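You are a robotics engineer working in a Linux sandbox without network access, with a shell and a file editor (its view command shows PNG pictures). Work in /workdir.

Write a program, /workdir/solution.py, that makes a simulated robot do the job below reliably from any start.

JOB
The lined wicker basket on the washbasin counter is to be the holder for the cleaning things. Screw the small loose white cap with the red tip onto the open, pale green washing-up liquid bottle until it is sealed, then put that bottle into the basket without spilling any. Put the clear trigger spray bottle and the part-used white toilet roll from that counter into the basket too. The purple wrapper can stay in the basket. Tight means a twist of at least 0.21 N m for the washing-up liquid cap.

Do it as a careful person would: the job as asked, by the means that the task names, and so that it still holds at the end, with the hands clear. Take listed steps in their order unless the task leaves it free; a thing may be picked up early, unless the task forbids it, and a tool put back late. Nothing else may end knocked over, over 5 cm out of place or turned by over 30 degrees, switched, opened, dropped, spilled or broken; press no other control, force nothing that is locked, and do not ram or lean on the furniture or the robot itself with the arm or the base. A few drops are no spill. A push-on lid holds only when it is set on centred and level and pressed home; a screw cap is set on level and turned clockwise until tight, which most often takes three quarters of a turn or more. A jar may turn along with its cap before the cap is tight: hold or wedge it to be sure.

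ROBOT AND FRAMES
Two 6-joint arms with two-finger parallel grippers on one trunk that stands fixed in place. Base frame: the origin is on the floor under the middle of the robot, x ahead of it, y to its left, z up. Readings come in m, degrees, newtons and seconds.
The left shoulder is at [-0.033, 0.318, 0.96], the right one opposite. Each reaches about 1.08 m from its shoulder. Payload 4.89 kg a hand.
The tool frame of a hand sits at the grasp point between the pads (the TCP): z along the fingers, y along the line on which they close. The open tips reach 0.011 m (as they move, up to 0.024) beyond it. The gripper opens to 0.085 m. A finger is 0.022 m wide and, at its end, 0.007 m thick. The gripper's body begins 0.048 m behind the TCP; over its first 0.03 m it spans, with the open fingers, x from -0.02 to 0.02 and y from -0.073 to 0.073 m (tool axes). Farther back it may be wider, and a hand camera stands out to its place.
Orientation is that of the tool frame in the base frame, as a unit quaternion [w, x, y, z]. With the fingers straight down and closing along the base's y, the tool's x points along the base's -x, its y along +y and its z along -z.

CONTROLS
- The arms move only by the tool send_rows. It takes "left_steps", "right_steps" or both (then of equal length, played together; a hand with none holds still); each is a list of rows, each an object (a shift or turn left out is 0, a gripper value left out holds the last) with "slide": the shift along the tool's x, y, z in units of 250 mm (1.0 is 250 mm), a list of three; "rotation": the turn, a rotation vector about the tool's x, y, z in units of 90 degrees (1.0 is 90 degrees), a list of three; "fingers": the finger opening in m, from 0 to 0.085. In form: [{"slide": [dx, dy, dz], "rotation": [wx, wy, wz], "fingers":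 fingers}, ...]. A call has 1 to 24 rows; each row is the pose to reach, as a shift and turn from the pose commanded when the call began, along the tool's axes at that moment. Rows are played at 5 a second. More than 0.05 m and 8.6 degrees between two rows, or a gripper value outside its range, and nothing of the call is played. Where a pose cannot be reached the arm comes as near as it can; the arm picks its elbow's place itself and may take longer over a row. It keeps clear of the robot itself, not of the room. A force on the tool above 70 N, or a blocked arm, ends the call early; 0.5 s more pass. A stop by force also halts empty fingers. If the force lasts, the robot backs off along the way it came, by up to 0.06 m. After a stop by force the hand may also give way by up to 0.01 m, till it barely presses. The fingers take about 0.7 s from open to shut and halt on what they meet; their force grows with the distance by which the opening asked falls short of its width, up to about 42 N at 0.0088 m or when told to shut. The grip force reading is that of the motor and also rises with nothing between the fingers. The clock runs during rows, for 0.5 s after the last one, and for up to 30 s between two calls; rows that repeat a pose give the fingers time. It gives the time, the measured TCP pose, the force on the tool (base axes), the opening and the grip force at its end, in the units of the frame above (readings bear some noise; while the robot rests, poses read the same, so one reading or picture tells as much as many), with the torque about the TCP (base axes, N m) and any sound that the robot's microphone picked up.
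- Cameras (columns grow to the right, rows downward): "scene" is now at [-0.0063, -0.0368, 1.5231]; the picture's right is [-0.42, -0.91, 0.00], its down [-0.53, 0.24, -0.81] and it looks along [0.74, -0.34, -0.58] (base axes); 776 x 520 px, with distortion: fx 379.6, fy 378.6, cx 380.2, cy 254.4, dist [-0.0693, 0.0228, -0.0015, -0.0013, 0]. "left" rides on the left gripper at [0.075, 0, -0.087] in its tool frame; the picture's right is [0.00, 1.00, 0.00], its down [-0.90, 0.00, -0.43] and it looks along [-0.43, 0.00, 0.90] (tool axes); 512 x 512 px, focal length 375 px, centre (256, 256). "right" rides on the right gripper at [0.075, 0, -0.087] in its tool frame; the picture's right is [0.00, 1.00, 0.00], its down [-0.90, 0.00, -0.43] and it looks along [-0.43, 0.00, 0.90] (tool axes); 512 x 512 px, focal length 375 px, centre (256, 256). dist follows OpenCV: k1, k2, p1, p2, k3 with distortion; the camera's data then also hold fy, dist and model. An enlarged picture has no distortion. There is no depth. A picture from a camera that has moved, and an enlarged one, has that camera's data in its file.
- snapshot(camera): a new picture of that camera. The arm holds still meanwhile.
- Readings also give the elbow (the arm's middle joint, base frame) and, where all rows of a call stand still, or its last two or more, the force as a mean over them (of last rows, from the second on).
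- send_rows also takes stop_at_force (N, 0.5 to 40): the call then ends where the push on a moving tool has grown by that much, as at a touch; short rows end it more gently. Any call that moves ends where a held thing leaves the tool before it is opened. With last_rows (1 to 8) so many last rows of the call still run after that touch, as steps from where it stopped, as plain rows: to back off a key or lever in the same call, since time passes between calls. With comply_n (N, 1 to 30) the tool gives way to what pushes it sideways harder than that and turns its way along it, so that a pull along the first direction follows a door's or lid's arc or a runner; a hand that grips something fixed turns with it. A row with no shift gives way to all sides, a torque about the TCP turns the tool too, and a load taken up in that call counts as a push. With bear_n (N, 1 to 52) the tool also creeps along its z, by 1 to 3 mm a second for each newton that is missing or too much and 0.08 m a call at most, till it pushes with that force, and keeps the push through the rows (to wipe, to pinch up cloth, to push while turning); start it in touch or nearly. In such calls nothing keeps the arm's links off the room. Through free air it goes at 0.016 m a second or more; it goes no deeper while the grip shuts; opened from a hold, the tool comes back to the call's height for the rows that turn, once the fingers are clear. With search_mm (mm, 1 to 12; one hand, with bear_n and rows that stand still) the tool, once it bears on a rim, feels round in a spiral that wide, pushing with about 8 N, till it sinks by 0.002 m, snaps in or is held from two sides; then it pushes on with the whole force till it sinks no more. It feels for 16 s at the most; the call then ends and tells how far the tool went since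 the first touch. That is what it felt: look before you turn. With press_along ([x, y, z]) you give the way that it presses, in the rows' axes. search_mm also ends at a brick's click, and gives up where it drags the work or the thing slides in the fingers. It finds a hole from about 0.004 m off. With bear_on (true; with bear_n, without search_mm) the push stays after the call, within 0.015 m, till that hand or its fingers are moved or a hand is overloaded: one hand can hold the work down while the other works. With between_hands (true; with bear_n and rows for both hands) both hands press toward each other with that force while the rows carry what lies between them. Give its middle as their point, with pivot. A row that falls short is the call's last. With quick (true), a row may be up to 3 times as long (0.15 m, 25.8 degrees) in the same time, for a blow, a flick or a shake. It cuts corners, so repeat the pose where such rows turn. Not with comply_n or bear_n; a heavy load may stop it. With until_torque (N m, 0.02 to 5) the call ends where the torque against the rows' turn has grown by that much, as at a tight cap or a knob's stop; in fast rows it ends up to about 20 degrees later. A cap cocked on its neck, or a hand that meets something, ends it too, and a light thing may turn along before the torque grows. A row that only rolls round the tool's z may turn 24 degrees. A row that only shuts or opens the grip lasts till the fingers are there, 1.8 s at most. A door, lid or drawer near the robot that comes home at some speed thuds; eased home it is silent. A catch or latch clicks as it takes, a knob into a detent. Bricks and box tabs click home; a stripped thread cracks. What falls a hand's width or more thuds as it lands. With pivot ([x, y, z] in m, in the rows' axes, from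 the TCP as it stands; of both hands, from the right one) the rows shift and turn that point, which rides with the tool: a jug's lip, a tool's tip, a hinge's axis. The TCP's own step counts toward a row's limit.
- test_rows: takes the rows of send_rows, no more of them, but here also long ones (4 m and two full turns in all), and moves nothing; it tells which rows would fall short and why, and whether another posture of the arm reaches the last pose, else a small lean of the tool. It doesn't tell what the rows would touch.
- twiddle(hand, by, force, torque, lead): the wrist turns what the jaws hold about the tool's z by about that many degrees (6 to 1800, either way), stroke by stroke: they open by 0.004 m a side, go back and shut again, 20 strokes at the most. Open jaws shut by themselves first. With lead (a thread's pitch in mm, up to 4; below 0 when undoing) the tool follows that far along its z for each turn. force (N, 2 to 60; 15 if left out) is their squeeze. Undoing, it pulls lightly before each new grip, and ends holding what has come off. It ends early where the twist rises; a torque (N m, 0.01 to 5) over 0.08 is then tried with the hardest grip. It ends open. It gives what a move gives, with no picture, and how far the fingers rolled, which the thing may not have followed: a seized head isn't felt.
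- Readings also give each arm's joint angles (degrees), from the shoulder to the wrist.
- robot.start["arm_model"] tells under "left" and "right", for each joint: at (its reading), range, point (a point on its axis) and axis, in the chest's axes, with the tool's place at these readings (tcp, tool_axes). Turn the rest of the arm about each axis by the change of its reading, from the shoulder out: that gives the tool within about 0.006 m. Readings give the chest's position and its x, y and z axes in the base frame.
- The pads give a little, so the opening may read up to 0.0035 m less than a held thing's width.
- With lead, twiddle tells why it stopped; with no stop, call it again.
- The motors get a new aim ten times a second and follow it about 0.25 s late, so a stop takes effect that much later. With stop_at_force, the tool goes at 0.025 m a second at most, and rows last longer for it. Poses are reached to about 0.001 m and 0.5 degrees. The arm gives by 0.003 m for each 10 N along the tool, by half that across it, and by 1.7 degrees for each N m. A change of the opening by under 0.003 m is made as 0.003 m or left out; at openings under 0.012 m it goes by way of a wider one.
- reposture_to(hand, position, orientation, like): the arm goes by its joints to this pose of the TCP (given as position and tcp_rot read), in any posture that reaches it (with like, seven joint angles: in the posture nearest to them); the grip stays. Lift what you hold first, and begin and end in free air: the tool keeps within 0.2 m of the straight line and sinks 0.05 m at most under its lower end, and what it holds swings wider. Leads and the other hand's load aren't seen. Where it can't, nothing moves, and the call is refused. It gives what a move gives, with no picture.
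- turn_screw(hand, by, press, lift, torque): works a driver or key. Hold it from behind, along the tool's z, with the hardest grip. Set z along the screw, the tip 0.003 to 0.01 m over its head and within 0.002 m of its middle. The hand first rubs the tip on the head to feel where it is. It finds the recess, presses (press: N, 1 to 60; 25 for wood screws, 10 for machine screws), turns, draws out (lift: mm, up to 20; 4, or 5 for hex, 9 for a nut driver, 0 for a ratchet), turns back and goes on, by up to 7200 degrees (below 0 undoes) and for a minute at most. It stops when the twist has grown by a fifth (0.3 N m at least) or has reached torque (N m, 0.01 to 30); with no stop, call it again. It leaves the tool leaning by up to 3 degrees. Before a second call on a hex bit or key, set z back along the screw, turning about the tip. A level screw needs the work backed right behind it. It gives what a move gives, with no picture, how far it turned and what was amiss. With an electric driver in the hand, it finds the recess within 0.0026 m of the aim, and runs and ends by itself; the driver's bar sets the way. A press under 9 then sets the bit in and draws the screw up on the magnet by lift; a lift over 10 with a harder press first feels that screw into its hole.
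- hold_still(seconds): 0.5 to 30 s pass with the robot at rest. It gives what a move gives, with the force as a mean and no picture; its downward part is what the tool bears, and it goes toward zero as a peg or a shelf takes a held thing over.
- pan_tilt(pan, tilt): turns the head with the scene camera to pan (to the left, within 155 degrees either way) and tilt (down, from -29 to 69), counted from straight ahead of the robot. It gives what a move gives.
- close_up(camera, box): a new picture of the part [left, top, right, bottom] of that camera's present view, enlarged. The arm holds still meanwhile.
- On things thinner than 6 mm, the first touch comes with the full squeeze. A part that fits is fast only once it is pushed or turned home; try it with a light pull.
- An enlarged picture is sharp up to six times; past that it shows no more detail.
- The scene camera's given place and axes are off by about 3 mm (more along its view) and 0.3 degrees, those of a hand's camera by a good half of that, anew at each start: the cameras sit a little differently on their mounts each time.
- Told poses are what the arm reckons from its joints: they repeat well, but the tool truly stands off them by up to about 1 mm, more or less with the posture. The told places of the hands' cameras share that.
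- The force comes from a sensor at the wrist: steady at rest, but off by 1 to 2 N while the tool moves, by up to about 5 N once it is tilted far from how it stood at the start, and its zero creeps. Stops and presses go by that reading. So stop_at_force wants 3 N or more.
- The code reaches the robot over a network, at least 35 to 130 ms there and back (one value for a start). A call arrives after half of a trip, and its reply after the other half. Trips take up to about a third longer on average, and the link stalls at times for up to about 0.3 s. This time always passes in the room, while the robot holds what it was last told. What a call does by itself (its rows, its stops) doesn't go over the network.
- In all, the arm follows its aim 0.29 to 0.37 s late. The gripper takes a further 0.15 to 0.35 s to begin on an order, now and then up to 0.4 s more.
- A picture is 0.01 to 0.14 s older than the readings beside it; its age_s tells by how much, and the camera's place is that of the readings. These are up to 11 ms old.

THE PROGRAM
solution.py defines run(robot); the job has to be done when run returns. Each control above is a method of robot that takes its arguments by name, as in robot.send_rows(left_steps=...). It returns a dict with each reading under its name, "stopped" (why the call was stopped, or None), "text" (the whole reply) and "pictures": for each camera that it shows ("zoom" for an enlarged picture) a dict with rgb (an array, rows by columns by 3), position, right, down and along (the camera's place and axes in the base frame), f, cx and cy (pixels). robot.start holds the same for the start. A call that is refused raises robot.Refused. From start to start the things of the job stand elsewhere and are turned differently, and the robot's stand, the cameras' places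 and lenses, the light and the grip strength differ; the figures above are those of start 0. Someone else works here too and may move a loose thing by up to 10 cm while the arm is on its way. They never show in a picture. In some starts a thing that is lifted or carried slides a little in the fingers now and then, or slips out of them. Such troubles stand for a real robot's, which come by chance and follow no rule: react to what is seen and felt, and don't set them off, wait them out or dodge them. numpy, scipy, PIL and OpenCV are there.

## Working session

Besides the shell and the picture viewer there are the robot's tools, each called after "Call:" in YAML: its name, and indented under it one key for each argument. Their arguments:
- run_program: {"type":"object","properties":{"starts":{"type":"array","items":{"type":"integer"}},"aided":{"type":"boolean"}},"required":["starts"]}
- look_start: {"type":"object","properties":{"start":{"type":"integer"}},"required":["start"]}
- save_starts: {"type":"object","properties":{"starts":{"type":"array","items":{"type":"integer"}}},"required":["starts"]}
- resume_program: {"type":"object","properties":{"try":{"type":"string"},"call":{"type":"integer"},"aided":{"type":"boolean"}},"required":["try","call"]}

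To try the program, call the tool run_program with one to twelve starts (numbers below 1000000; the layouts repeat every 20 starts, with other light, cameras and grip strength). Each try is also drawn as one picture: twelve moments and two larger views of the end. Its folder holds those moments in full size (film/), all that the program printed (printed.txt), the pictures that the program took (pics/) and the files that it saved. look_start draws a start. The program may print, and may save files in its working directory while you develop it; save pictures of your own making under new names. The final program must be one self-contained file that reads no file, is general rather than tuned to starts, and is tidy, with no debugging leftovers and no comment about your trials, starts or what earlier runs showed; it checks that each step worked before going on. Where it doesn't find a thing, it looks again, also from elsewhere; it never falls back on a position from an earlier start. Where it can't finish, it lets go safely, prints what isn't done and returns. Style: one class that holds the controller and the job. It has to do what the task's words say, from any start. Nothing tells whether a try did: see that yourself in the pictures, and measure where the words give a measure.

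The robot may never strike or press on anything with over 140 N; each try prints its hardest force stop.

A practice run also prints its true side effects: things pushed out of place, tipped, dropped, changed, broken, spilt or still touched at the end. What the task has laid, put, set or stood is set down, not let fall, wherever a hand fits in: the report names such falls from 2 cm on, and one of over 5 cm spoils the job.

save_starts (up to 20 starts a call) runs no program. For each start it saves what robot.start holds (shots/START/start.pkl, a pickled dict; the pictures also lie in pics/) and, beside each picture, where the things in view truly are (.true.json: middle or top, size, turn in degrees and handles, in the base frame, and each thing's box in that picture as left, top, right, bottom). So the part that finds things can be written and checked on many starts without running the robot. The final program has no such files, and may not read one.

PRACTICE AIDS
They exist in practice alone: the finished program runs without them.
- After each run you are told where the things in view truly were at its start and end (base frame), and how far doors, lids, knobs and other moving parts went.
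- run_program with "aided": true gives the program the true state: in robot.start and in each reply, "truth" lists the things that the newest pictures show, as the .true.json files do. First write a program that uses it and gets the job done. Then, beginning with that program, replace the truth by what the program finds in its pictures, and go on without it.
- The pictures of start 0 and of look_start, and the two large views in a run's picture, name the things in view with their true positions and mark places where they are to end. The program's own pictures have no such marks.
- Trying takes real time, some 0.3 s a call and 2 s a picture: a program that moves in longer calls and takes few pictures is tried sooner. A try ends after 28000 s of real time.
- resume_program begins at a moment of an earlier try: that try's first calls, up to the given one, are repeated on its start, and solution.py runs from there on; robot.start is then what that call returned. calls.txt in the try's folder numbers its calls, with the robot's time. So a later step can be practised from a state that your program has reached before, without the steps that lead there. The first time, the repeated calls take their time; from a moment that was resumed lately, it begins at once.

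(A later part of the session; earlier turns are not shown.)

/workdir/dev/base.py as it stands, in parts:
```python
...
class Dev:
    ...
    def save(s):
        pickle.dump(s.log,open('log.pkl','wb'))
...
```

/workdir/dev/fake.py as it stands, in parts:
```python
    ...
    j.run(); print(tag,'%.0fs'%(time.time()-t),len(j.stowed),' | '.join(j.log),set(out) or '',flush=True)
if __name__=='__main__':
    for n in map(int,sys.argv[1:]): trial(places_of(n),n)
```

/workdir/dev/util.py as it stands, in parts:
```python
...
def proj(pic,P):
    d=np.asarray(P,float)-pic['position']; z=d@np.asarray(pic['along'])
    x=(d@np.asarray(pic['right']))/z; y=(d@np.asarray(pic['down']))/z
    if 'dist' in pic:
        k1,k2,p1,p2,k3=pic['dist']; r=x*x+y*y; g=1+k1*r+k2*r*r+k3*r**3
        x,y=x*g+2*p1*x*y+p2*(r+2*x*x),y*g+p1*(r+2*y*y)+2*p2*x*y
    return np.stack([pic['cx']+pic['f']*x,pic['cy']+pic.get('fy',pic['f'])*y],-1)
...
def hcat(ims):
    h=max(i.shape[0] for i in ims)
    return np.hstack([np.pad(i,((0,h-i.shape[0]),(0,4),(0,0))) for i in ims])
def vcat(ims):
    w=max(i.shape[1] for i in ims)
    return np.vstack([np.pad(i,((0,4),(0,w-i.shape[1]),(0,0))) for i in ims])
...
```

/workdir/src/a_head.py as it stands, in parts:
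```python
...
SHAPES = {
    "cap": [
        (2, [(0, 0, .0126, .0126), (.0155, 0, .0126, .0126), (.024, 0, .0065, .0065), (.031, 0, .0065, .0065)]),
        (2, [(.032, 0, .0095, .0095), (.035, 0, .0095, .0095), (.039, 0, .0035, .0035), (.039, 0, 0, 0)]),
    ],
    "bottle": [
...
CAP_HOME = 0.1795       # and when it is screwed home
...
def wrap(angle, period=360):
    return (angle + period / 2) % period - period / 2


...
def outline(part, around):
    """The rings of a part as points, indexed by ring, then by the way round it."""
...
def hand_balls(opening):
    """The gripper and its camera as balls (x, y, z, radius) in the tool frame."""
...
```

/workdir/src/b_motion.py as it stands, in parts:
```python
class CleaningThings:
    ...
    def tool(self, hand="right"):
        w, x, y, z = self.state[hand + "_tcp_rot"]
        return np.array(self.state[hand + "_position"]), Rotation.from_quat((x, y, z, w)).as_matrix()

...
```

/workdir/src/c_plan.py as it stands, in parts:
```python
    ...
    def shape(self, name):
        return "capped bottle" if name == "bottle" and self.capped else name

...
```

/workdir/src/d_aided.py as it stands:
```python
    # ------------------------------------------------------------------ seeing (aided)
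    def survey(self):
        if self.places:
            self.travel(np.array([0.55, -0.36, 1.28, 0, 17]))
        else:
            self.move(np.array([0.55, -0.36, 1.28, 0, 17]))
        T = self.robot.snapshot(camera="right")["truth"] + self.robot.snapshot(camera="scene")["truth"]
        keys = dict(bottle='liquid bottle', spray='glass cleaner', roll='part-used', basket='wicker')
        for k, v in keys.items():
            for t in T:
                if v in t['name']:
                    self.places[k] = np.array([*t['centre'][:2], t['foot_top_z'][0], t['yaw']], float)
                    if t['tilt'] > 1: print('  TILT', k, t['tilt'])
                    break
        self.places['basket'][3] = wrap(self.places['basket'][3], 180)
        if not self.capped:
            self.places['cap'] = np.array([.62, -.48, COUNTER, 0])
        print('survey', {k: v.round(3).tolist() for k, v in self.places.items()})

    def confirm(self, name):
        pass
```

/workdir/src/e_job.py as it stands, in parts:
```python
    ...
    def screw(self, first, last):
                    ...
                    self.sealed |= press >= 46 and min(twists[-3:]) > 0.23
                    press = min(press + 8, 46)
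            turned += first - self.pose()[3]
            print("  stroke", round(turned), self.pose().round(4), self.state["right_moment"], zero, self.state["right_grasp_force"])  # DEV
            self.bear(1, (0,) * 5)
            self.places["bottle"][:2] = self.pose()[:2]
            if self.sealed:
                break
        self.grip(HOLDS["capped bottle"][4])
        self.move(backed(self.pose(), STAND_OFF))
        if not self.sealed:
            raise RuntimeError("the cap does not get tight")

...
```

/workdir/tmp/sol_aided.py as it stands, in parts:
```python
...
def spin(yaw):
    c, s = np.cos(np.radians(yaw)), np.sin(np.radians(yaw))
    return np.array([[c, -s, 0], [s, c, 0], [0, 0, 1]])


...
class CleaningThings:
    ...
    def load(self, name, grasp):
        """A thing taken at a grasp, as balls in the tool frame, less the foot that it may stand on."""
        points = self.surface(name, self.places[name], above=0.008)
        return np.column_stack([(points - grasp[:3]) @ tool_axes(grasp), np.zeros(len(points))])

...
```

```bash
cd /workdir && cat > dev/data.py <<'E'
import sys,glob,pickle,numpy as np,cv2
sys.path.insert(0,'/workdir/dev'); sys.path.insert(0,'/workdir/tmp')
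from util import *
KEYS=dict(bottle='liquid bottle',spray='glass cleaner',roll='part-used',basket='wicker',cap='liquid cap')
def truth_of(entries):
    P={}
    for l in entries:
        for t in l['truth'] or []:
            for k,v in KEYS.items():
                if v in t['name'] and 'foot_top_z' in t: P[k]=np.array([*t['centre'][:2],t['foot_top_z'][0],t['yaw']],float)
    return P
def surveys():
    for d in sorted(glob.glob('/workdir/runs/012_*')):
        L=load(d); P=truth_of(L); P.setdefault('cap',np.array([.62,-.48,.848,0]))
        yield d.split('start')[-1],[l['pic'] for l in L if l['tag']=='survey'],[l['pic'] for l in L if l['tag']=='neck'],P
E
python3 - <<'E'
import sys; sys.path.insert(0,'dev')
from data import *
import sol_aided as S
np.set_printoptions(precision=2,suppress=True,linewidth=200)
def at(pic,P):
    u=proj(pic,P).astype(int); im=cv2.blur(pic['rgb'].astype(np.float32),(3,3))
    return im[511 if u[1]>511 else u[1],min(u[0],511)]+4
for s,V,N,P in surveys():
    pic=V[0]; rgb=pic['rgb'].reshape(-1,3).astype(float); lum=rgb.sum(1)
    lo,hi=np.percentile(lum,[60,92]); W=np.median(rgb[(lum>=lo)&(lum<=hi)],0)+4
    Ws=[]
    for p in V:
        rgb=p['rgb'].reshape(-1,3).astype(float); lum=rgb.sum(1); lo,hi=np.percentile(lum,[60,92]); w=np.median(rgb[(lum>=lo)&(lum<=hi)],0); Ws.append(int(w[1]))
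    def c(pic,X):
        q=at(pic,np.array(X))/W; return '%5.2f %5.2f %4.2f'%(np.log(q[0]/q[1]),np.log(q[2]/q[1]),q[1])
    L=lambda k,o: P[k][:3]+S.spin(P[k][3])@np.array(o)
    print('%7s'%s,W.astype(int),Ws,'| cap',c(pic,L('cap',(0,.006,.035))),'| noz',c(V[2],L('spray',(-.048,0,.249))),'| wood',c(pic,(.59,-.44,.848)),'| green',c(V[2],L('bottle',(0,0,.15))),'| core',c(pic,L('roll',(0,0,.095))),'| wick',c(pic,P['basket'][:3]+(-.108,0,.1)))
E
```

```text
    104 [230 209 190] [205, 206, 246, 232, 234] | cap  1.05 -0.18 0.33 | noz -0.09  0.09 1.22 | wood  0.14 -0.27 0.95 | green -0.07 -0.07 1.02 | core  0.07 -0.09 0.28 | wick  0.41 -0.56 0.24
   1054 [180 162 141] [158, 141, 169, 174, 163] | cap  1.19 -0.19 0.29 | noz  1.74  0.13 0.13 | wood  0.14 -0.27 1.01 | green  0.01 -0.03 0.86 | core  0.21 -0.19 0.07 | wick  0.43 -0.12 0.08
     20 [194 169 140] [165, 138, 169, 170, 169] | cap  0.71 -0.24 0.43 | noz  1.31  0.13 0.21 | wood  0.17 -0.27 0.99 | green -0.12 -0.07 0.87 | core  0.41  0.00 0.06 | wick  0.46 -0.74 0.21
   2026 [181 158 132] [154, 140, 176, 160, 173] | cap  1.06 -0.23 0.33 | noz -0.06  0.06 1.16 | wood  0.14 -0.29 0.98 | green -0.08 -0.12 0.86 | core  0.21 -0.30 0.11 | wick  0.31 -0.44 0.37
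   3047 [203 183 156] [179, 151, 181, 182, 165] | cap  1.10 -0.12 0.35 | noz  1.74  0.13 0.13 | wood  0.16 -0.30 0.95 | green -0.09 -0.10 0.80 | core  0.17 -0.22 0.08 | wick  0.35 -0.32 0.26
  31417 [183 169 146] [165, 156, 187, 180, 172] | cap  0.80 -0.29 0.37 | noz -0.05  0.07 1.22 | wood  0.16 -0.29 0.91 | green -0.10 -0.07 1.02 | core  0.14 -0.15 0.21 | wick  0.47 -0.21 0.08
     41 [203 180 159] [176, 147, 177, 178, 160] | cap  1.11 -0.16 0.33 | noz  1.78  0.26 0.12 | wood  0.12 -0.27 1.04 | green -0.13 -0.07 0.76 | core  0.22 -0.19 0.12 | wick  0.34 -0.39 0.28
  50089 [194 179 161] [175, 152, 187, 193, 179] | cap  0.97 -0.19 0.36 | noz -0.05  0.05 1.02 | wood  0.17 -0.26 0.94 | green -0.07 -0.11 0.84 | core -0.09 -0.31 0.05 | wick  0.53 -0.34 0.06
     62 [229 211 184] [207, 193, 220, 241, 222] | cap  1.09 -0.17 0.33 | noz -0.01  0.06 1.04 | wood  0.08 -0.23 1.04 | green -0.04 -0.11 0.84 | core  0.29 -0.20 0.06 | wick  0.39 -0.40 0.19
 700031 [174 163 146] [159, 130, 169, 177, 158] | cap  0.97 -0.16 0.37 | noz -0.08  0.09 1.17 | wood  0.09 -0.26 1.12 | green -0.16 -0.05 0.92 | core  0.04 -0.06 0.32 | wick  0.40 -0.42 0.13
     83 [163 154 144] [150, 143, 154, 178, 175] | cap  1.14 -0.15 0.30 | noz  1.69  0.21 0.11 | wood  0.13 -0.25 1.01 | green -0.12 -0.08 0.89 | core  0.20 -0.14 0.05 | wick  0.35 -0.39 0.24
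 999999 [192 166 136] [162, 133, 169, 169, 160] | cap  1.24 -0.19 0.26 | noz -0.06  0.06 1.09 | wood  0.18 -0.29 0.88 | green -0.10 -0.13 0.71 | core  0.38 -0.11 0.06 | wick  0.42 -0.44 0.17
```

```bash
cd /workdir && cat > src/a2_vision.py <<'E'
def ring(radius, height, count=8):
    return [(radius * np.cos(a), radius * np.sin(a), height) for a in np.arange(count) * 2 * np.pi / count]


# Points of each shape that show a certain colour.
MARKS = {
    "cap": {"red": ring(.004, .035), "pale": ring(.004, .012, 4)},
    "bottle": {"green": [(x, 0, z) for x in (-.02, 0, .02) for z in (.115, .135, .155)] + [(0, 0, .172), (0, 0, .185)]},
    "capped bottle": {"red": ring(.004, CAP_HOME + .035), "pale": ring(.004, CAP_HOME + .012, 4)},
    "spray": {"red": [(-.048, y, z) for y in (-.006, .006) for z in (.243, .252)]
              + [(-.044, 0, .26), (-.036, 0, .263), (-.032, 0, .229), (-.036, 0, .22), (-.041, 0, .211)],
              "pale": [(x, 0, .248) for x in (-.025, -.01, .005, .02, .033)] + ring(.008, .205, 4)},
    "roll": {"dark": ring(.012, .097), "pale": ring(.028, .097, 12)},
    "basket": {"dark": [(x, y, z) for x in (-.09, 0, .09) for y in (-.065, 0, .065) for z in (.02, .08)],
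               "pale": outline((12, [(.197, 0, .112, .089)]), 24)[0]},
}
# The range of yaws that look different, the step in which they are tried, and how far off the colours may lead.
SEARCH = {"cap": (1, 1, .006), "bottle": (180, 15, .012), "capped bottle": (180, 15, .006), "spray": (360, 12, .009),
          "roll": (1, 1, .009), "basket": (180, 6, .018)}


@functools.lru_cache(None)
def mesh_edges(shape):
    """Short edges all over a shape: their middles, their spans and the normals of the two faces at each."""
    edges = []
    for part in SHAPES[shape]:
        rings = outline(part, 144 if shape == "basket" else 40)
        rings = np.concatenate([np.linspace(low, high, int(abs(high - low).max() / 0.008) + 1, endpoint=False)
                                for low, high in zip(rings, rings[1:])] + [rings[-1:]])
        up, around = np.diff(rings, axis=0), np.roll(rings, -1, 1) - rings
        faces = np.cross(around[1:] + around[:-1], up + np.roll(up, -1, 1))
        faces /= np.linalg.norm(faces, axis=2, keepdims=True)
        ends = np.broadcast_to((0, 0, 1.0), faces[:1].shape)
        edges.append(np.stack([rings[:-1] + up / 2, up, faces, np.roll(faces, 1, 1)], 2))
        edges.append(np.stack([rings + around / 2, around, np.concatenate([-ends, faces]),
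                               np.concatenate([faces, ends])], 2))
    edges = np.concatenate([group.reshape(-1, 4, 3) for group in edges])
    return edges[np.linalg.norm(edges[:, 1], axis=1) > 1e-5].swapaxes(0, 1)


def project(view, points):
    local = (points - view["position"]) @ np.column_stack([view["right"], view["down"], view["along"]])
    return (local[..., :2] / local[..., 2:].clip(0.01) * view["f"] + (view["cx"], view["cy"])).astype(np.float32)


def sample(view, layer, points):
    """The values of a layer of a view at points that are indexed by two numbers."""
    return cv2.remap(view[layer], project(view, points) - 0.5, None, cv2.INTER_LINEAR)


def ramp(value, low, high):
    return ((value - low) / (high - low)).clip(0, 1)


def white_of(picture):
    """The colour of the tiles, which fill most of the bright part of a picture."""
    colours = picture["rgb"].reshape(-1, 3).astype(np.float32)
    bright = colours.sum(1)
    low, high = np.percentile(bright, (60, 92))
    return np.median(colours[(bright >= low) & (bright <= high)], 0) + 4


def make_view(picture, white, hidden):
    """A picture with layers for its colours and its edges, blank where the balls in hidden cover it."""
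    view = dict(picture)
    clear = np.ones(picture["rgb"].shape[:2], np.float32)
    depths = (hidden[:, :3] - view["position"]) @ view["along"]
    for (u, v), depth, radius in zip(project(view, hidden[:, :3]), depths, hidden[:, 3]):
        if depth > radius + 0.02:
            cv2.circle(clear, (int(u), int(v)), int(view["f"] * (radius + 0.004) / depth), 0, -1)
    blur = max(1.0, view["f"] / 900)
    colour = cv2.GaussianBlur((picture["rgb"] + np.float32(4)) / white, None, blur)
    red, green, blue = np.log(colour).transpose(2, 0, 1)
    view["clear"] = clear
    view["red"] = clear * ramp(red - green, 0.5, 0.75) * ramp(red - blue, 0.7, 0.9) * ramp(red, -1.5, -1.1)
    view["green"] = clear * ramp(cv2.GaussianBlur(green - red, None, 2 * blur), 0.01, 0.07) * ramp(green, -1.2, -0.8)
    view["dark"] = clear * ramp(green, -0.6, -1.1)
    view["pale"] = clear * ramp(green, -0.8, -0.4) * ramp(np.abs(red - blue), 0.33, 0.2)
    across, down = (cv2.Sobel(np.sqrt(colour), cv2.CV_32F, dx, 1 - dx, scale=blur / 8) for dx in (1, 0))
    view["edges"] = np.dstack([clear * (a * b).mean(2) for a, b in ((across, across), (across, down), (down, down))])
    return view


def colour_match(views, shape, yaw, spots):
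    """How well the colours fit a shape that stands at each of the spots, from 0 to 1."""
    match = 1
    for layer, points in MARKS[shape].items():
        points = spots[:, None] + np.array(points) @ spin(yaw).T
        shown = sum(sample(view, "clear", points).mean(1) for view in views).clip(0.7 * len(views))
        match = match * sum(sample(view, layer, points).mean(1) for view in views) / shown
    return match ** (1 / len(MARKS[shape]))


def contour(view, shape, place):
    """Where a shape shows edges in a view: points from its foot, their normals in the picture, their lengths."""
    middle, span, one, other = mesh_edges(shape) @ spin(place[3]).T
    sight = view["position"] - place[:3] - middle
    front = (one * sight).sum(1) > 0, (other * sight).sum(1) > 0
    shows = (front[0] != front[1]) | (front[0] & ((one * other).sum(1) < 0.5))
    middle, span = middle[shows], span[shows]
    run = project(view, place[:3] + middle + span / 2) - project(view, place[:3] + middle - span / 2)
    length = np.linalg.norm(run, axis=1) + 1e-6
    return middle, run[:, ::-1] * (1, -1) / length[:, None], length / view["f"]


def edge_match(views, shape, yaw, spots):
    """How well the edges fit a shape that stands at each of the spots, which lie close together."""
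    total, shown = 0, 1e-6
    for view in views:
        points, normals, lengths = contour(view, shape, np.r_[spots.mean(0), yaw])
        xx, xy, yy = sample(view, "edges", spots[:, None] + points).transpose(2, 0, 1)
        across = (xx * normals[:, 0] ** 2 + 2 * xy * normals.prod(1) + yy * normals[:, 1] ** 2).clip(0)
        across, along = np.sqrt(across), np.sqrt((xx + yy - across).clip(0))
        total = total + ((across - 1.5 * along).clip(0) / (across + 0.012)) @ lengths
        shown += sample(view, "clear", spots.mean(0) + points[None])[0] @ lengths
    return total / shown


def patch(centre, reach, count):
    """A level square grid of points."""
    steps = np.linspace(-reach, reach, count)
    return centre[:3] + np.array([(dx, dy, 0) for dx in steps for dy in steps])


def best_fit(views, shape, guesses, reach, count=13):
    """The best match near any of the guessed places: (match, place)."""
    fits = []
    for guess in guesses:
        spots = patch(guess, reach, count)
        match = edge_match(views, shape, guess[3], spots) * (0.3 + colour_match(views, shape, guess[3], spots))
        fits.append((match.max(), np.r_[spots[match.argmax()], guess[3]]))
    return max(fits, key=lambda fit: fit[0])


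def find(views, shape, spots):
    """The place of a shape that stands somewhere about the spots: (match, place)."""
    turn, step, reach = SEARCH[shape]
    guesses = [np.r_[spots[colour_match(views, shape, yaw, spots).argmax()], yaw] for yaw in range(0, turn, step)]
    place = best_fit(views, shape, guesses, reach)[1]
    for turns, reach in (((-1, -0.5, 0, 0.5, 1), reach / 3), ((-0.25, 0, 0.25), 0.0012)):
        match, place = best_fit(views, shape, [place + (0, 0, 0, step * t) for t in turns], reach, 9)
    return match, place


E
cat > dev/build.sh <<'E'
#!/bin/sh
# build.sh aided|real [out]
cd /workdir
D=src/d_see.py; [ "$1" = aided ] && D=src/d_aided.py
cat src/a_head.py src/a2_vision.py src/b_motion.py src/c_plan.py $D src/e_job.py > ${2:-solution.py}
E
cat > dev/evalfind.py <<'E'
import sys,time; sys.path.insert(0,'/workdir/dev')
from data import *
import sol_aided as S
np.set_printoptions(precision=1,suppress=True,linewidth=200)
def hidden(pic,w=.085):
    y=np.array(pic['right']); a=np.array(pic['along']); d=np.array(pic['down']); t=np.radians(25.46)
    z=a*np.cos(t)-d*np.sin(t); x=np.cross(y,z); R=np.column_stack([x,y,z]); p=pic['position']-R@S.CAMERA
    b=S.hand_balls(w); return np.column_stack([b[:,:3]@R.T+p,b[:,3]])
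def views_of(V): return [S.make_view(p,S.white_of(p),hidden(p)) for p in V]
GRID=np.array([(x,y,.848) for x in np.arange(.585,.89,.006) for y in np.arange(-.56,-.1,.006)])
def draw(v,shape,place,im,col):
    pts,_,_=S.contour(v,shape,place)
    for u in S.project(v,pts+place[:3]): cv2.circle(im,(int(u[0]*2),int(u[1]*2)),1,col,-1)
if __name__=='__main__':
    names=sys.argv[1:] or ['cap','roll','bottle','spray','basket']
    for s,V,N,P in surveys():
        W=views_of(V); o='%7s'%s; t=time.time()
        for k in names:
            m,p=S.find(W,k,GRID); e=(p-P[k]); per=S.SEARCH[k][0]
            o+=' | %s %5.1f %5.1f %4.0f m%.2f c%.2f'%(k[:3],e[0]*1e3,e[1]*1e3,S.wrap(e[3],per),m,S.colour_match(W,k,p[3],p[None,:3])[0])
        print(o,'%.0fs'%(time.time()-t),flush=True)
E
dev/build.sh aided tmp/sol_aided.py; python3 dev/evalfind.py
```

```text
    104 | cap  -3.0   0.7    0 m0.33 c0.60 | rol  -3.5   0.6    0 m0.71 c0.98 | bot  39.6 -132.3  -68 m0.09 c0.29 | spr  -1.5  -0.1    1 m0.22 c0.50 | bas 170.9   7.0   84 m0.15 c0.65 4s
   1054 | cap   2.2  -2.4   -0 m0.37 c0.74 | rol   1.8  -2.2    0 m0.76 c1.00 | bot   0.7  -3.0   25 m0.15 c0.26 | spr   1.1  -1.2   -1 m0.36 c0.92 | bas   2.2  -4.9    0 m0.34 c0.89 3s
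     20 | cap  -3.5   3.8    0 m0.32 c0.66 | rol  -3.5   1.3    0 m0.62 c0.98 | bot  -4.0   1.7  -20 m0.27 c0.48 | spr  -1.3   1.3    1 m0.36 c0.85 | bas  -3.5  -1.9    0 m0.35 c0.87 3s
   2026 | cap  -1.3   1.7    0 m0.37 c0.67 | rol  -1.0   1.8    0 m0.82 c1.00 | bot   2.0   0.0   -2 m0.24 c0.31 | spr   2.8   0.3   -2 m0.25 c0.50 | bas   4.6  -5.7   -4 m0.33 c0.81 3s
   3047 | cap  -1.2  -0.7    0 m0.34 c0.67 | rol  -1.0  -0.7   -0 m0.79 c1.00 | bot 114.6 -47.7   49 m0.07 c0.22 | spr  -0.9  -0.2    0 m0.36 c0.85 | bas   4.2   0.1   -1 m0.34 c0.84 4s
  31417 | cap  -2.3   2.5   -0 m0.36 c0.69 | rol  -1.7   1.0   -0 m0.70 c1.00 | bot  -3.9   1.3  -12 m0.28 c0.48 | spr  -0.0   1.4    1 m0.25 c0.48 | bas  -3.6  -1.8    0 m0.40 c0.83 4s
     41 | cap  -1.2   0.5   -0 m0.38 c0.66 | rol  -1.3   0.1    0 m0.75 c1.00 | bot  -2.3   0.0    6 m0.29 c0.62 | spr   2.0   0.5    3 m0.39 c0.86 | bas  -0.2  -3.7    0 m0.36 c0.88 4s
  50089 | cap   3.5   0.5    0 m0.32 c0.71 | rol   3.0   1.5    0 m0.77 c1.00 | bot  -1.9   1.3   -7 m0.40 c0.80 | spr   5.5   0.8   -2 m0.22 c0.48 | bas   4.3   2.0    0 m0.34 c0.89 4s
     62 | cap  -1.8   0.0    0 m0.38 c0.71 | rol  -1.0  -0.7   -0 m0.78 c0.98 | bot  13.2   2.4   75 m0.13 c0.14 | spr   3.6  -0.7   -2 m0.23 c0.44 | bas  -1.7  -3.5   -0 m0.34 c0.82 4s
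 700031 | cap   1.5   1.0    0 m0.36 c0.70 | rol  -0.5   2.1    0 m0.63 c0.98 | bot  -0.7   0.7   -5 m0.34 c0.51 | spr   2.5   1.1    1 m0.19 c0.39 | bas   0.6  -1.0    2 m0.36 c0.83 4s
     83 | cap   1.5   0.5    0 m0.38 c0.73 | rol   0.5   0.7    0 m0.79 c1.00 | bot   1.7   1.6   -5 m0.36 c0.52 | spr   3.1   1.2    2 m0.35 c0.85 | bas   3.8  -2.6   -1 m0.35 c0.81 4s
 999999 | cap   0.0  -2.5   -0 m0.29 c0.73 | rol   0.8  -1.0   -0 m0.76 c1.00 | bot   2.0  -1.3  -10 m0.28 c0.36 | spr   4.0  -1.7   -1 m0.19 c0.45 | bas   7.6  -6.1    0 m0.32 c0.82 4s
```

```bash
cd /workdir && cat > tmp/v1.py <<'E'
import sys; sys.path.insert(0,'/workdir/dev')
from evalfind import *
D={s:(V,N,P) for s,V,N,P in surveys()}
rows=[]
for s in ('104','3047'):
    V,N,P=D[s]; W=views_of(V); ims=[]
    for v in (W[0],W[2],W[4]):
        im=v['rgb'].copy(); g=v['green']; im=(im*(0.4+0.6*v['clear'][...,None])).astype(np.uint8); im[...,1]=np.maximum(im[...,1]*(1-g),255*g); im[...,0]=im[...,0]*(1-g)
        im=cv2.resize(im,None,fx=2,fy=2)
        for k in ('basket','spray','bottle'): draw(v,k,P[k],im,(0,0,255))
        ims.append(cv2.resize(im[::-1,::-1],(620,620),interpolation=cv2.INTER_AREA))
    rows.append(hcat(ims))
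save('tmp/a.png',vcat(rows))
p=D['83'][0][3]; im=cv2.resize(p['rgb'][290:,:256],None,fx=3,fy=3,interpolation=cv2.INTER_CUBIC)
C=S.CAMERA; t=np.radians(25.46); cam=dict(position=C,right=np.array([0,1,0.]),down=np.array([-np.cos(t),0,-np.sin(t)]),along=np.array([-np.sin(t),0,np.cos(t)]),f=p['f'],cx=p['cx'],cy=p['cy'])
for x in (-.011,.011):
  for y in (-.0425,-.0495):
    for z in (.011,-.0265):
        u=(proj(cam,np.array([x,y,z]))-(0,290))*3; cv2.circle(im,(int(u[0]),int(u[1])),3,(255,0,0),-1)
save('tmp/b.png',im)
E
python3 tmp/v1.py
```

```text
(no output)
```

View /workdir/tmp/a.png

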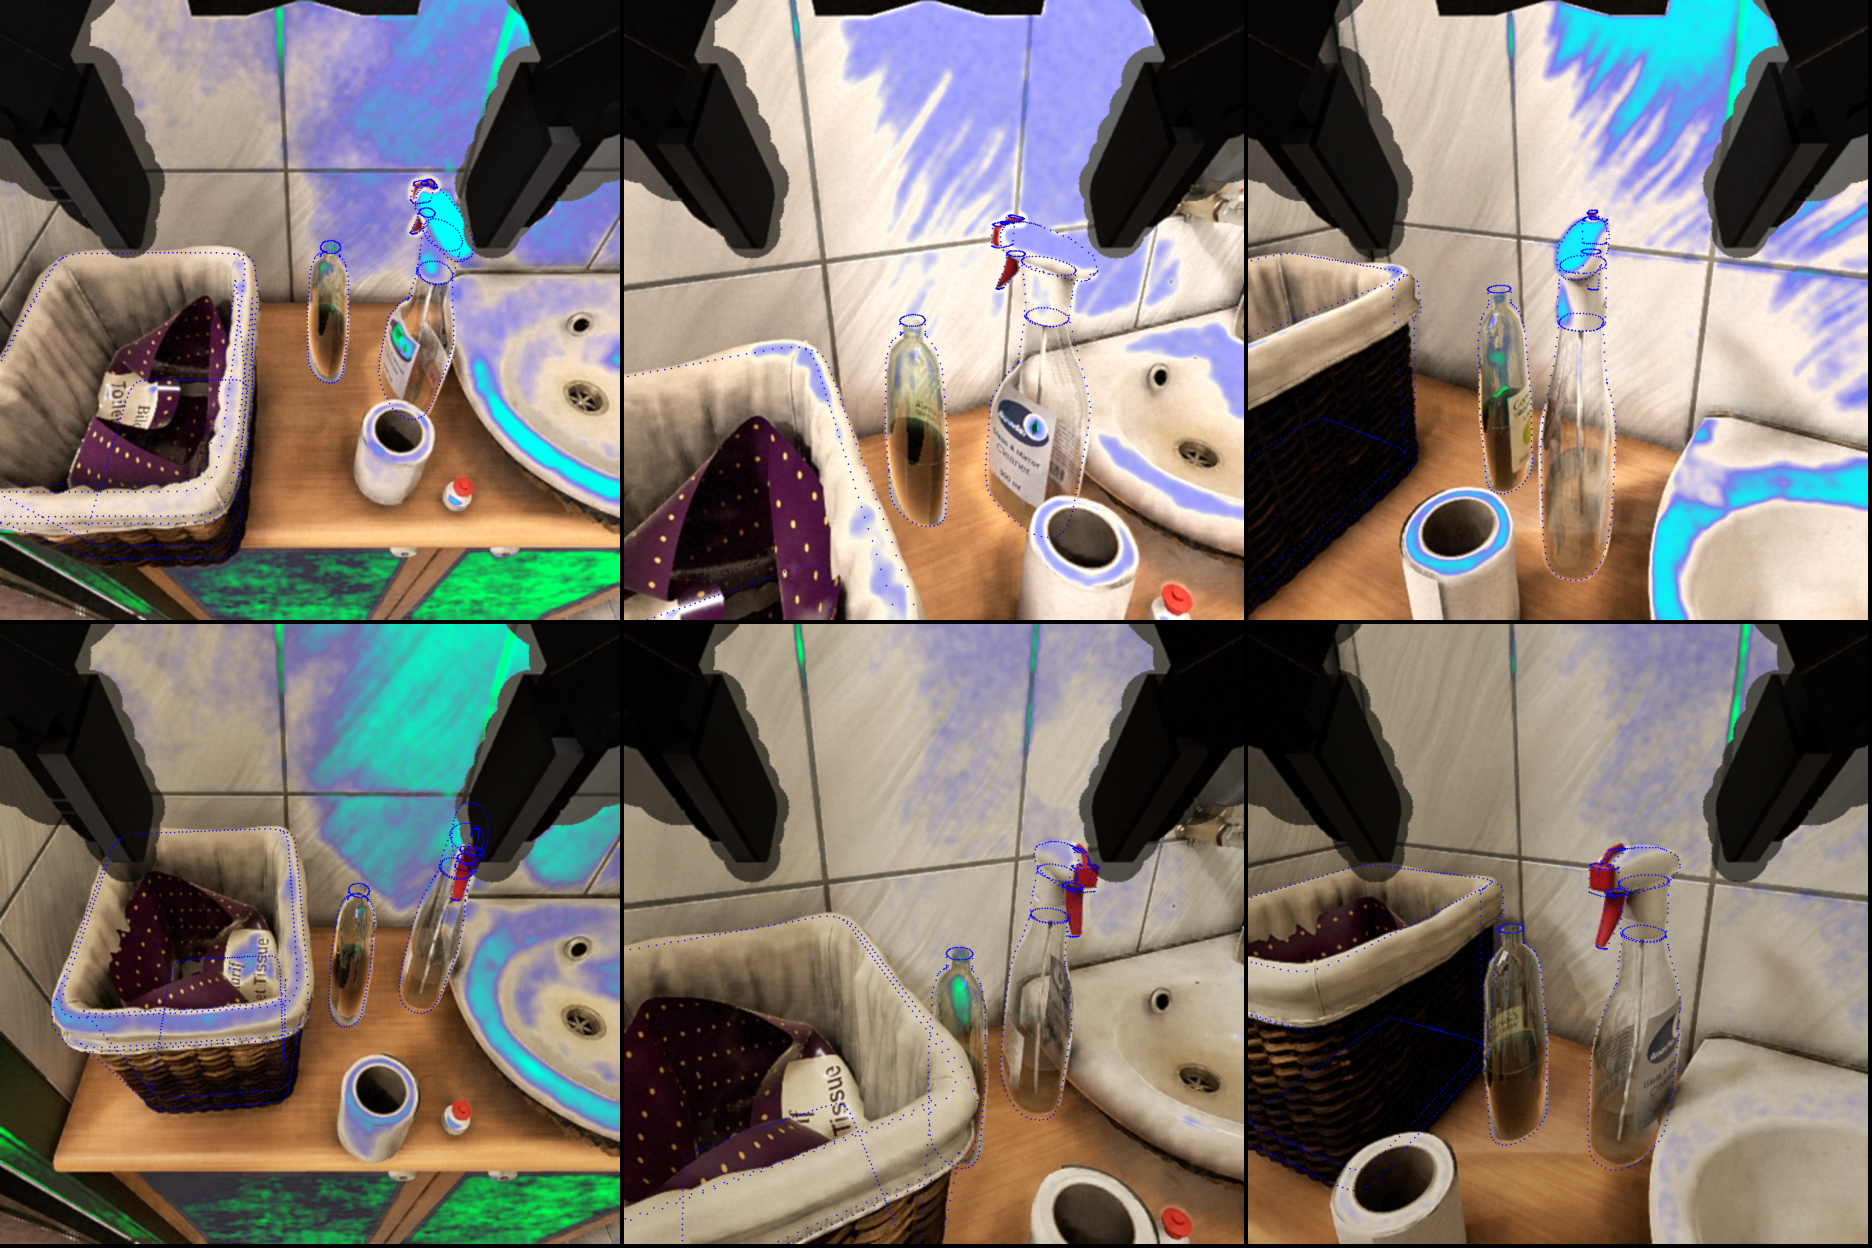

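View /workdir/tmp/b.png

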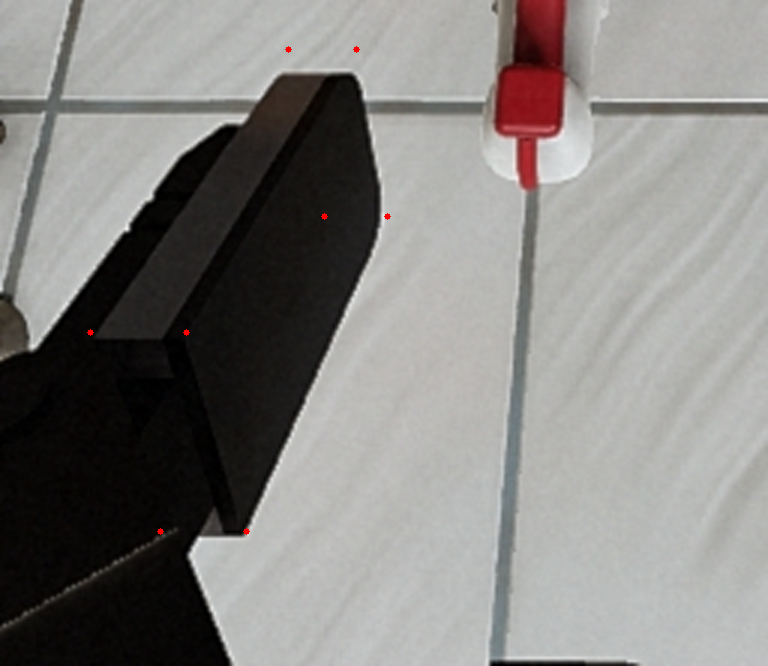

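```bash
cd /workdir && cat > tmp/cal.py <<'E'
import sys; sys.path.insert(0,'/workdir/dev')
from evalfind import *
from scipy.optimize import minimize
t=np.radians(25.46); AX=np.array([[0,1,0.],[-np.cos(t),0,-np.sin(t)],[-np.sin(t),0,np.cos(t)]])
def segs(p):
    yi,yo,zt,xf,xn,zb=p
    L=[((-xf,yi,-.024),(-xf,yi,.003)),((-.007,yi,zt),(.008,yi,zt)),((xn,yi+.0015,zt),(xn,yo-.001,zt)),((xn,yo,-.002),(xn,yo,zt-.002)),((-xf,yi+.0005,zb),(-xf,yi+.003,zb))]
    return [(np.array(a)*(1,s,1),np.array(b)*(1,s,1)) for a,b in L for s in (1,-1)]
def score(v,p,off):
    cam=dict(v,position=S.CAMERA+off@AX,right=AX[0],down=AX[1],along=AX[2]); tot=0
    P=np.array([np.linspace(a,b,6) for a,b in segs(p)]); u=S.project(cam,P); run=u[:,-1]-u[:,0]; n=run[:,::-1]*(1,-1)/np.linalg.norm(run,axis=1)[:,None]
    e=cv2.remap(v['edges'],u-.5,None,cv2.INTER_CUBIC)
    a=np.sqrt((e[...,0]*n[:,0,None]**2+2*e[...,1]*n.prod(1)[:,None]+e[...,2]*n[:,1,None]**2).clip(0))
    return a.mean()
D=[]
for s,V,N,P in surveys():
    D.append((s,[S.make_view(p,S.white_of(p),np.zeros((0,4))) for p in V],P))
p=np.array([.0425,.0495,.008,.011,.011,-.0265]); offs=np.zeros((len(D),3))
import itertools
for it in range(3):
    for i,(s,W,P) in enumerate(D):
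        f=lambda o:-score(W[3],p,o/1000)
        o=min(itertools.product(np.arange(-3,3.1,.75),np.arange(-3,3.1,.75),np.arange(-4,4.1,1.33)),key=lambda o:f(np.array(o))) if it==0 else offs[i]*1000
        offs[i]=minimize(f,np.array(o)+.01,method='Nelder-Mead',options=dict(xatol=.01,initial_simplex=np.vstack([o,o+.3*np.eye(3)]))).x/1000
    g=lambda q:-sum(score(W[3],q/1000,o) for (s,W,P),o in zip(D,offs))
    p=minimize(g,p*1000,method='Nelder-Mead',options=dict(xatol=.01,initial_simplex=np.vstack([p*1000,p*1000+.4*np.eye(6)]))).x/1000
    print(np.round(p*1000,2).tolist(),np.round(offs.mean(0)*1000,2).tolist(),np.round(offs.std(0)*1000,2).tolist())
np.set_printoptions(precision=2)
for (s,W,P),o in zip(D,offs):
    # offset that the known things ask for
    def h(q):
        Vs=[dict(v,position=v['position']+q/1000@np.array([v['right'],v['down'],v['along']])) for v in W]
        return -sum(S.edge_match(Vs,k,P[k][3],P[k][None,:3])[0] for k in ('cap','roll','spray'))
    q=minimize(h,o*1000,method='Nelder-Mead',options=dict(xatol=.02,initial_simplex=np.vstack([o*1000,o*1000+np.eye(3)]))).x
    print(s,o*1000,q,q-o*1000,'%.3f'%score(W[3],p,o))
E
python3 tmp/cal.py
```

```text
[42.53, 50.24, 8.99, 10.24, 10.12, -27.0] [-0.18, -0.24, -1.58] [0.64, 1.27, 1.71]
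[42.66, 50.88, 9.92, 10.03, 9.3, -27.19] [-0.14, -0.08, -1.37] [0.49, 1.23, 1.79]
[42.7, 50.91, 10.03, 10.12, 9.24, -27.13] [-0.12, -0.08, -1.37] [0.48, 1.24, 1.79]
104 [-0.54  1.78 -0.03] [-0.76  1.85  3.4 ] [-0.22  0.07  3.43] 0.147
1054 [-0.67 -0.54 -4.24] [ 2.36 -2.07 -1.86] [ 3.03 -1.53  2.38] 0.163
20 [-0.07  1.43 -0.75] [-1.58  2.58  1.86] [-1.51  1.15  2.61] 0.124
2026 [ 0.24 -0.93  0.18] [-1.66 -0.27  1.95] [-1.9   0.66  1.77] 0.156
3047 [ 0.16 -0.81 -0.2 ] [ 0.86 -0.31  2.13] [0.7  0.5  2.33] 0.155
31417 [-0.44  1.85 -1.06] [-1.31  2.12  0.55] [-0.87  0.27  1.61] 0.147
41 [ 0.62 -0.5  -1.54] [-0.15  0.28  1.8 ] [-0.77  0.78  3.34] 0.155
50089 [-0.47 -2.64 -3.68] [-0.45 -1.36 -3.49] [0.01 1.28 0.19] 0.171
62 [-0.4   0.36  0.31] [0.75 0.07 1.62] [ 1.16 -0.29  1.31] 0.130
700031 [-0.62  0.19 -4.98] [-0.23  1.62 -4.08] [0.39 1.43 0.9 ] 0.139
83 [-0.15 -0.62 -0.55] [-0.78 -1.41  0.24] [-0.63 -0.79  0.79] 0.154
999999 [ 0.87 -0.58  0.13] [ 1.02 -1.6   1.49] [ 0.14 -1.02  1.36] 0.143
```

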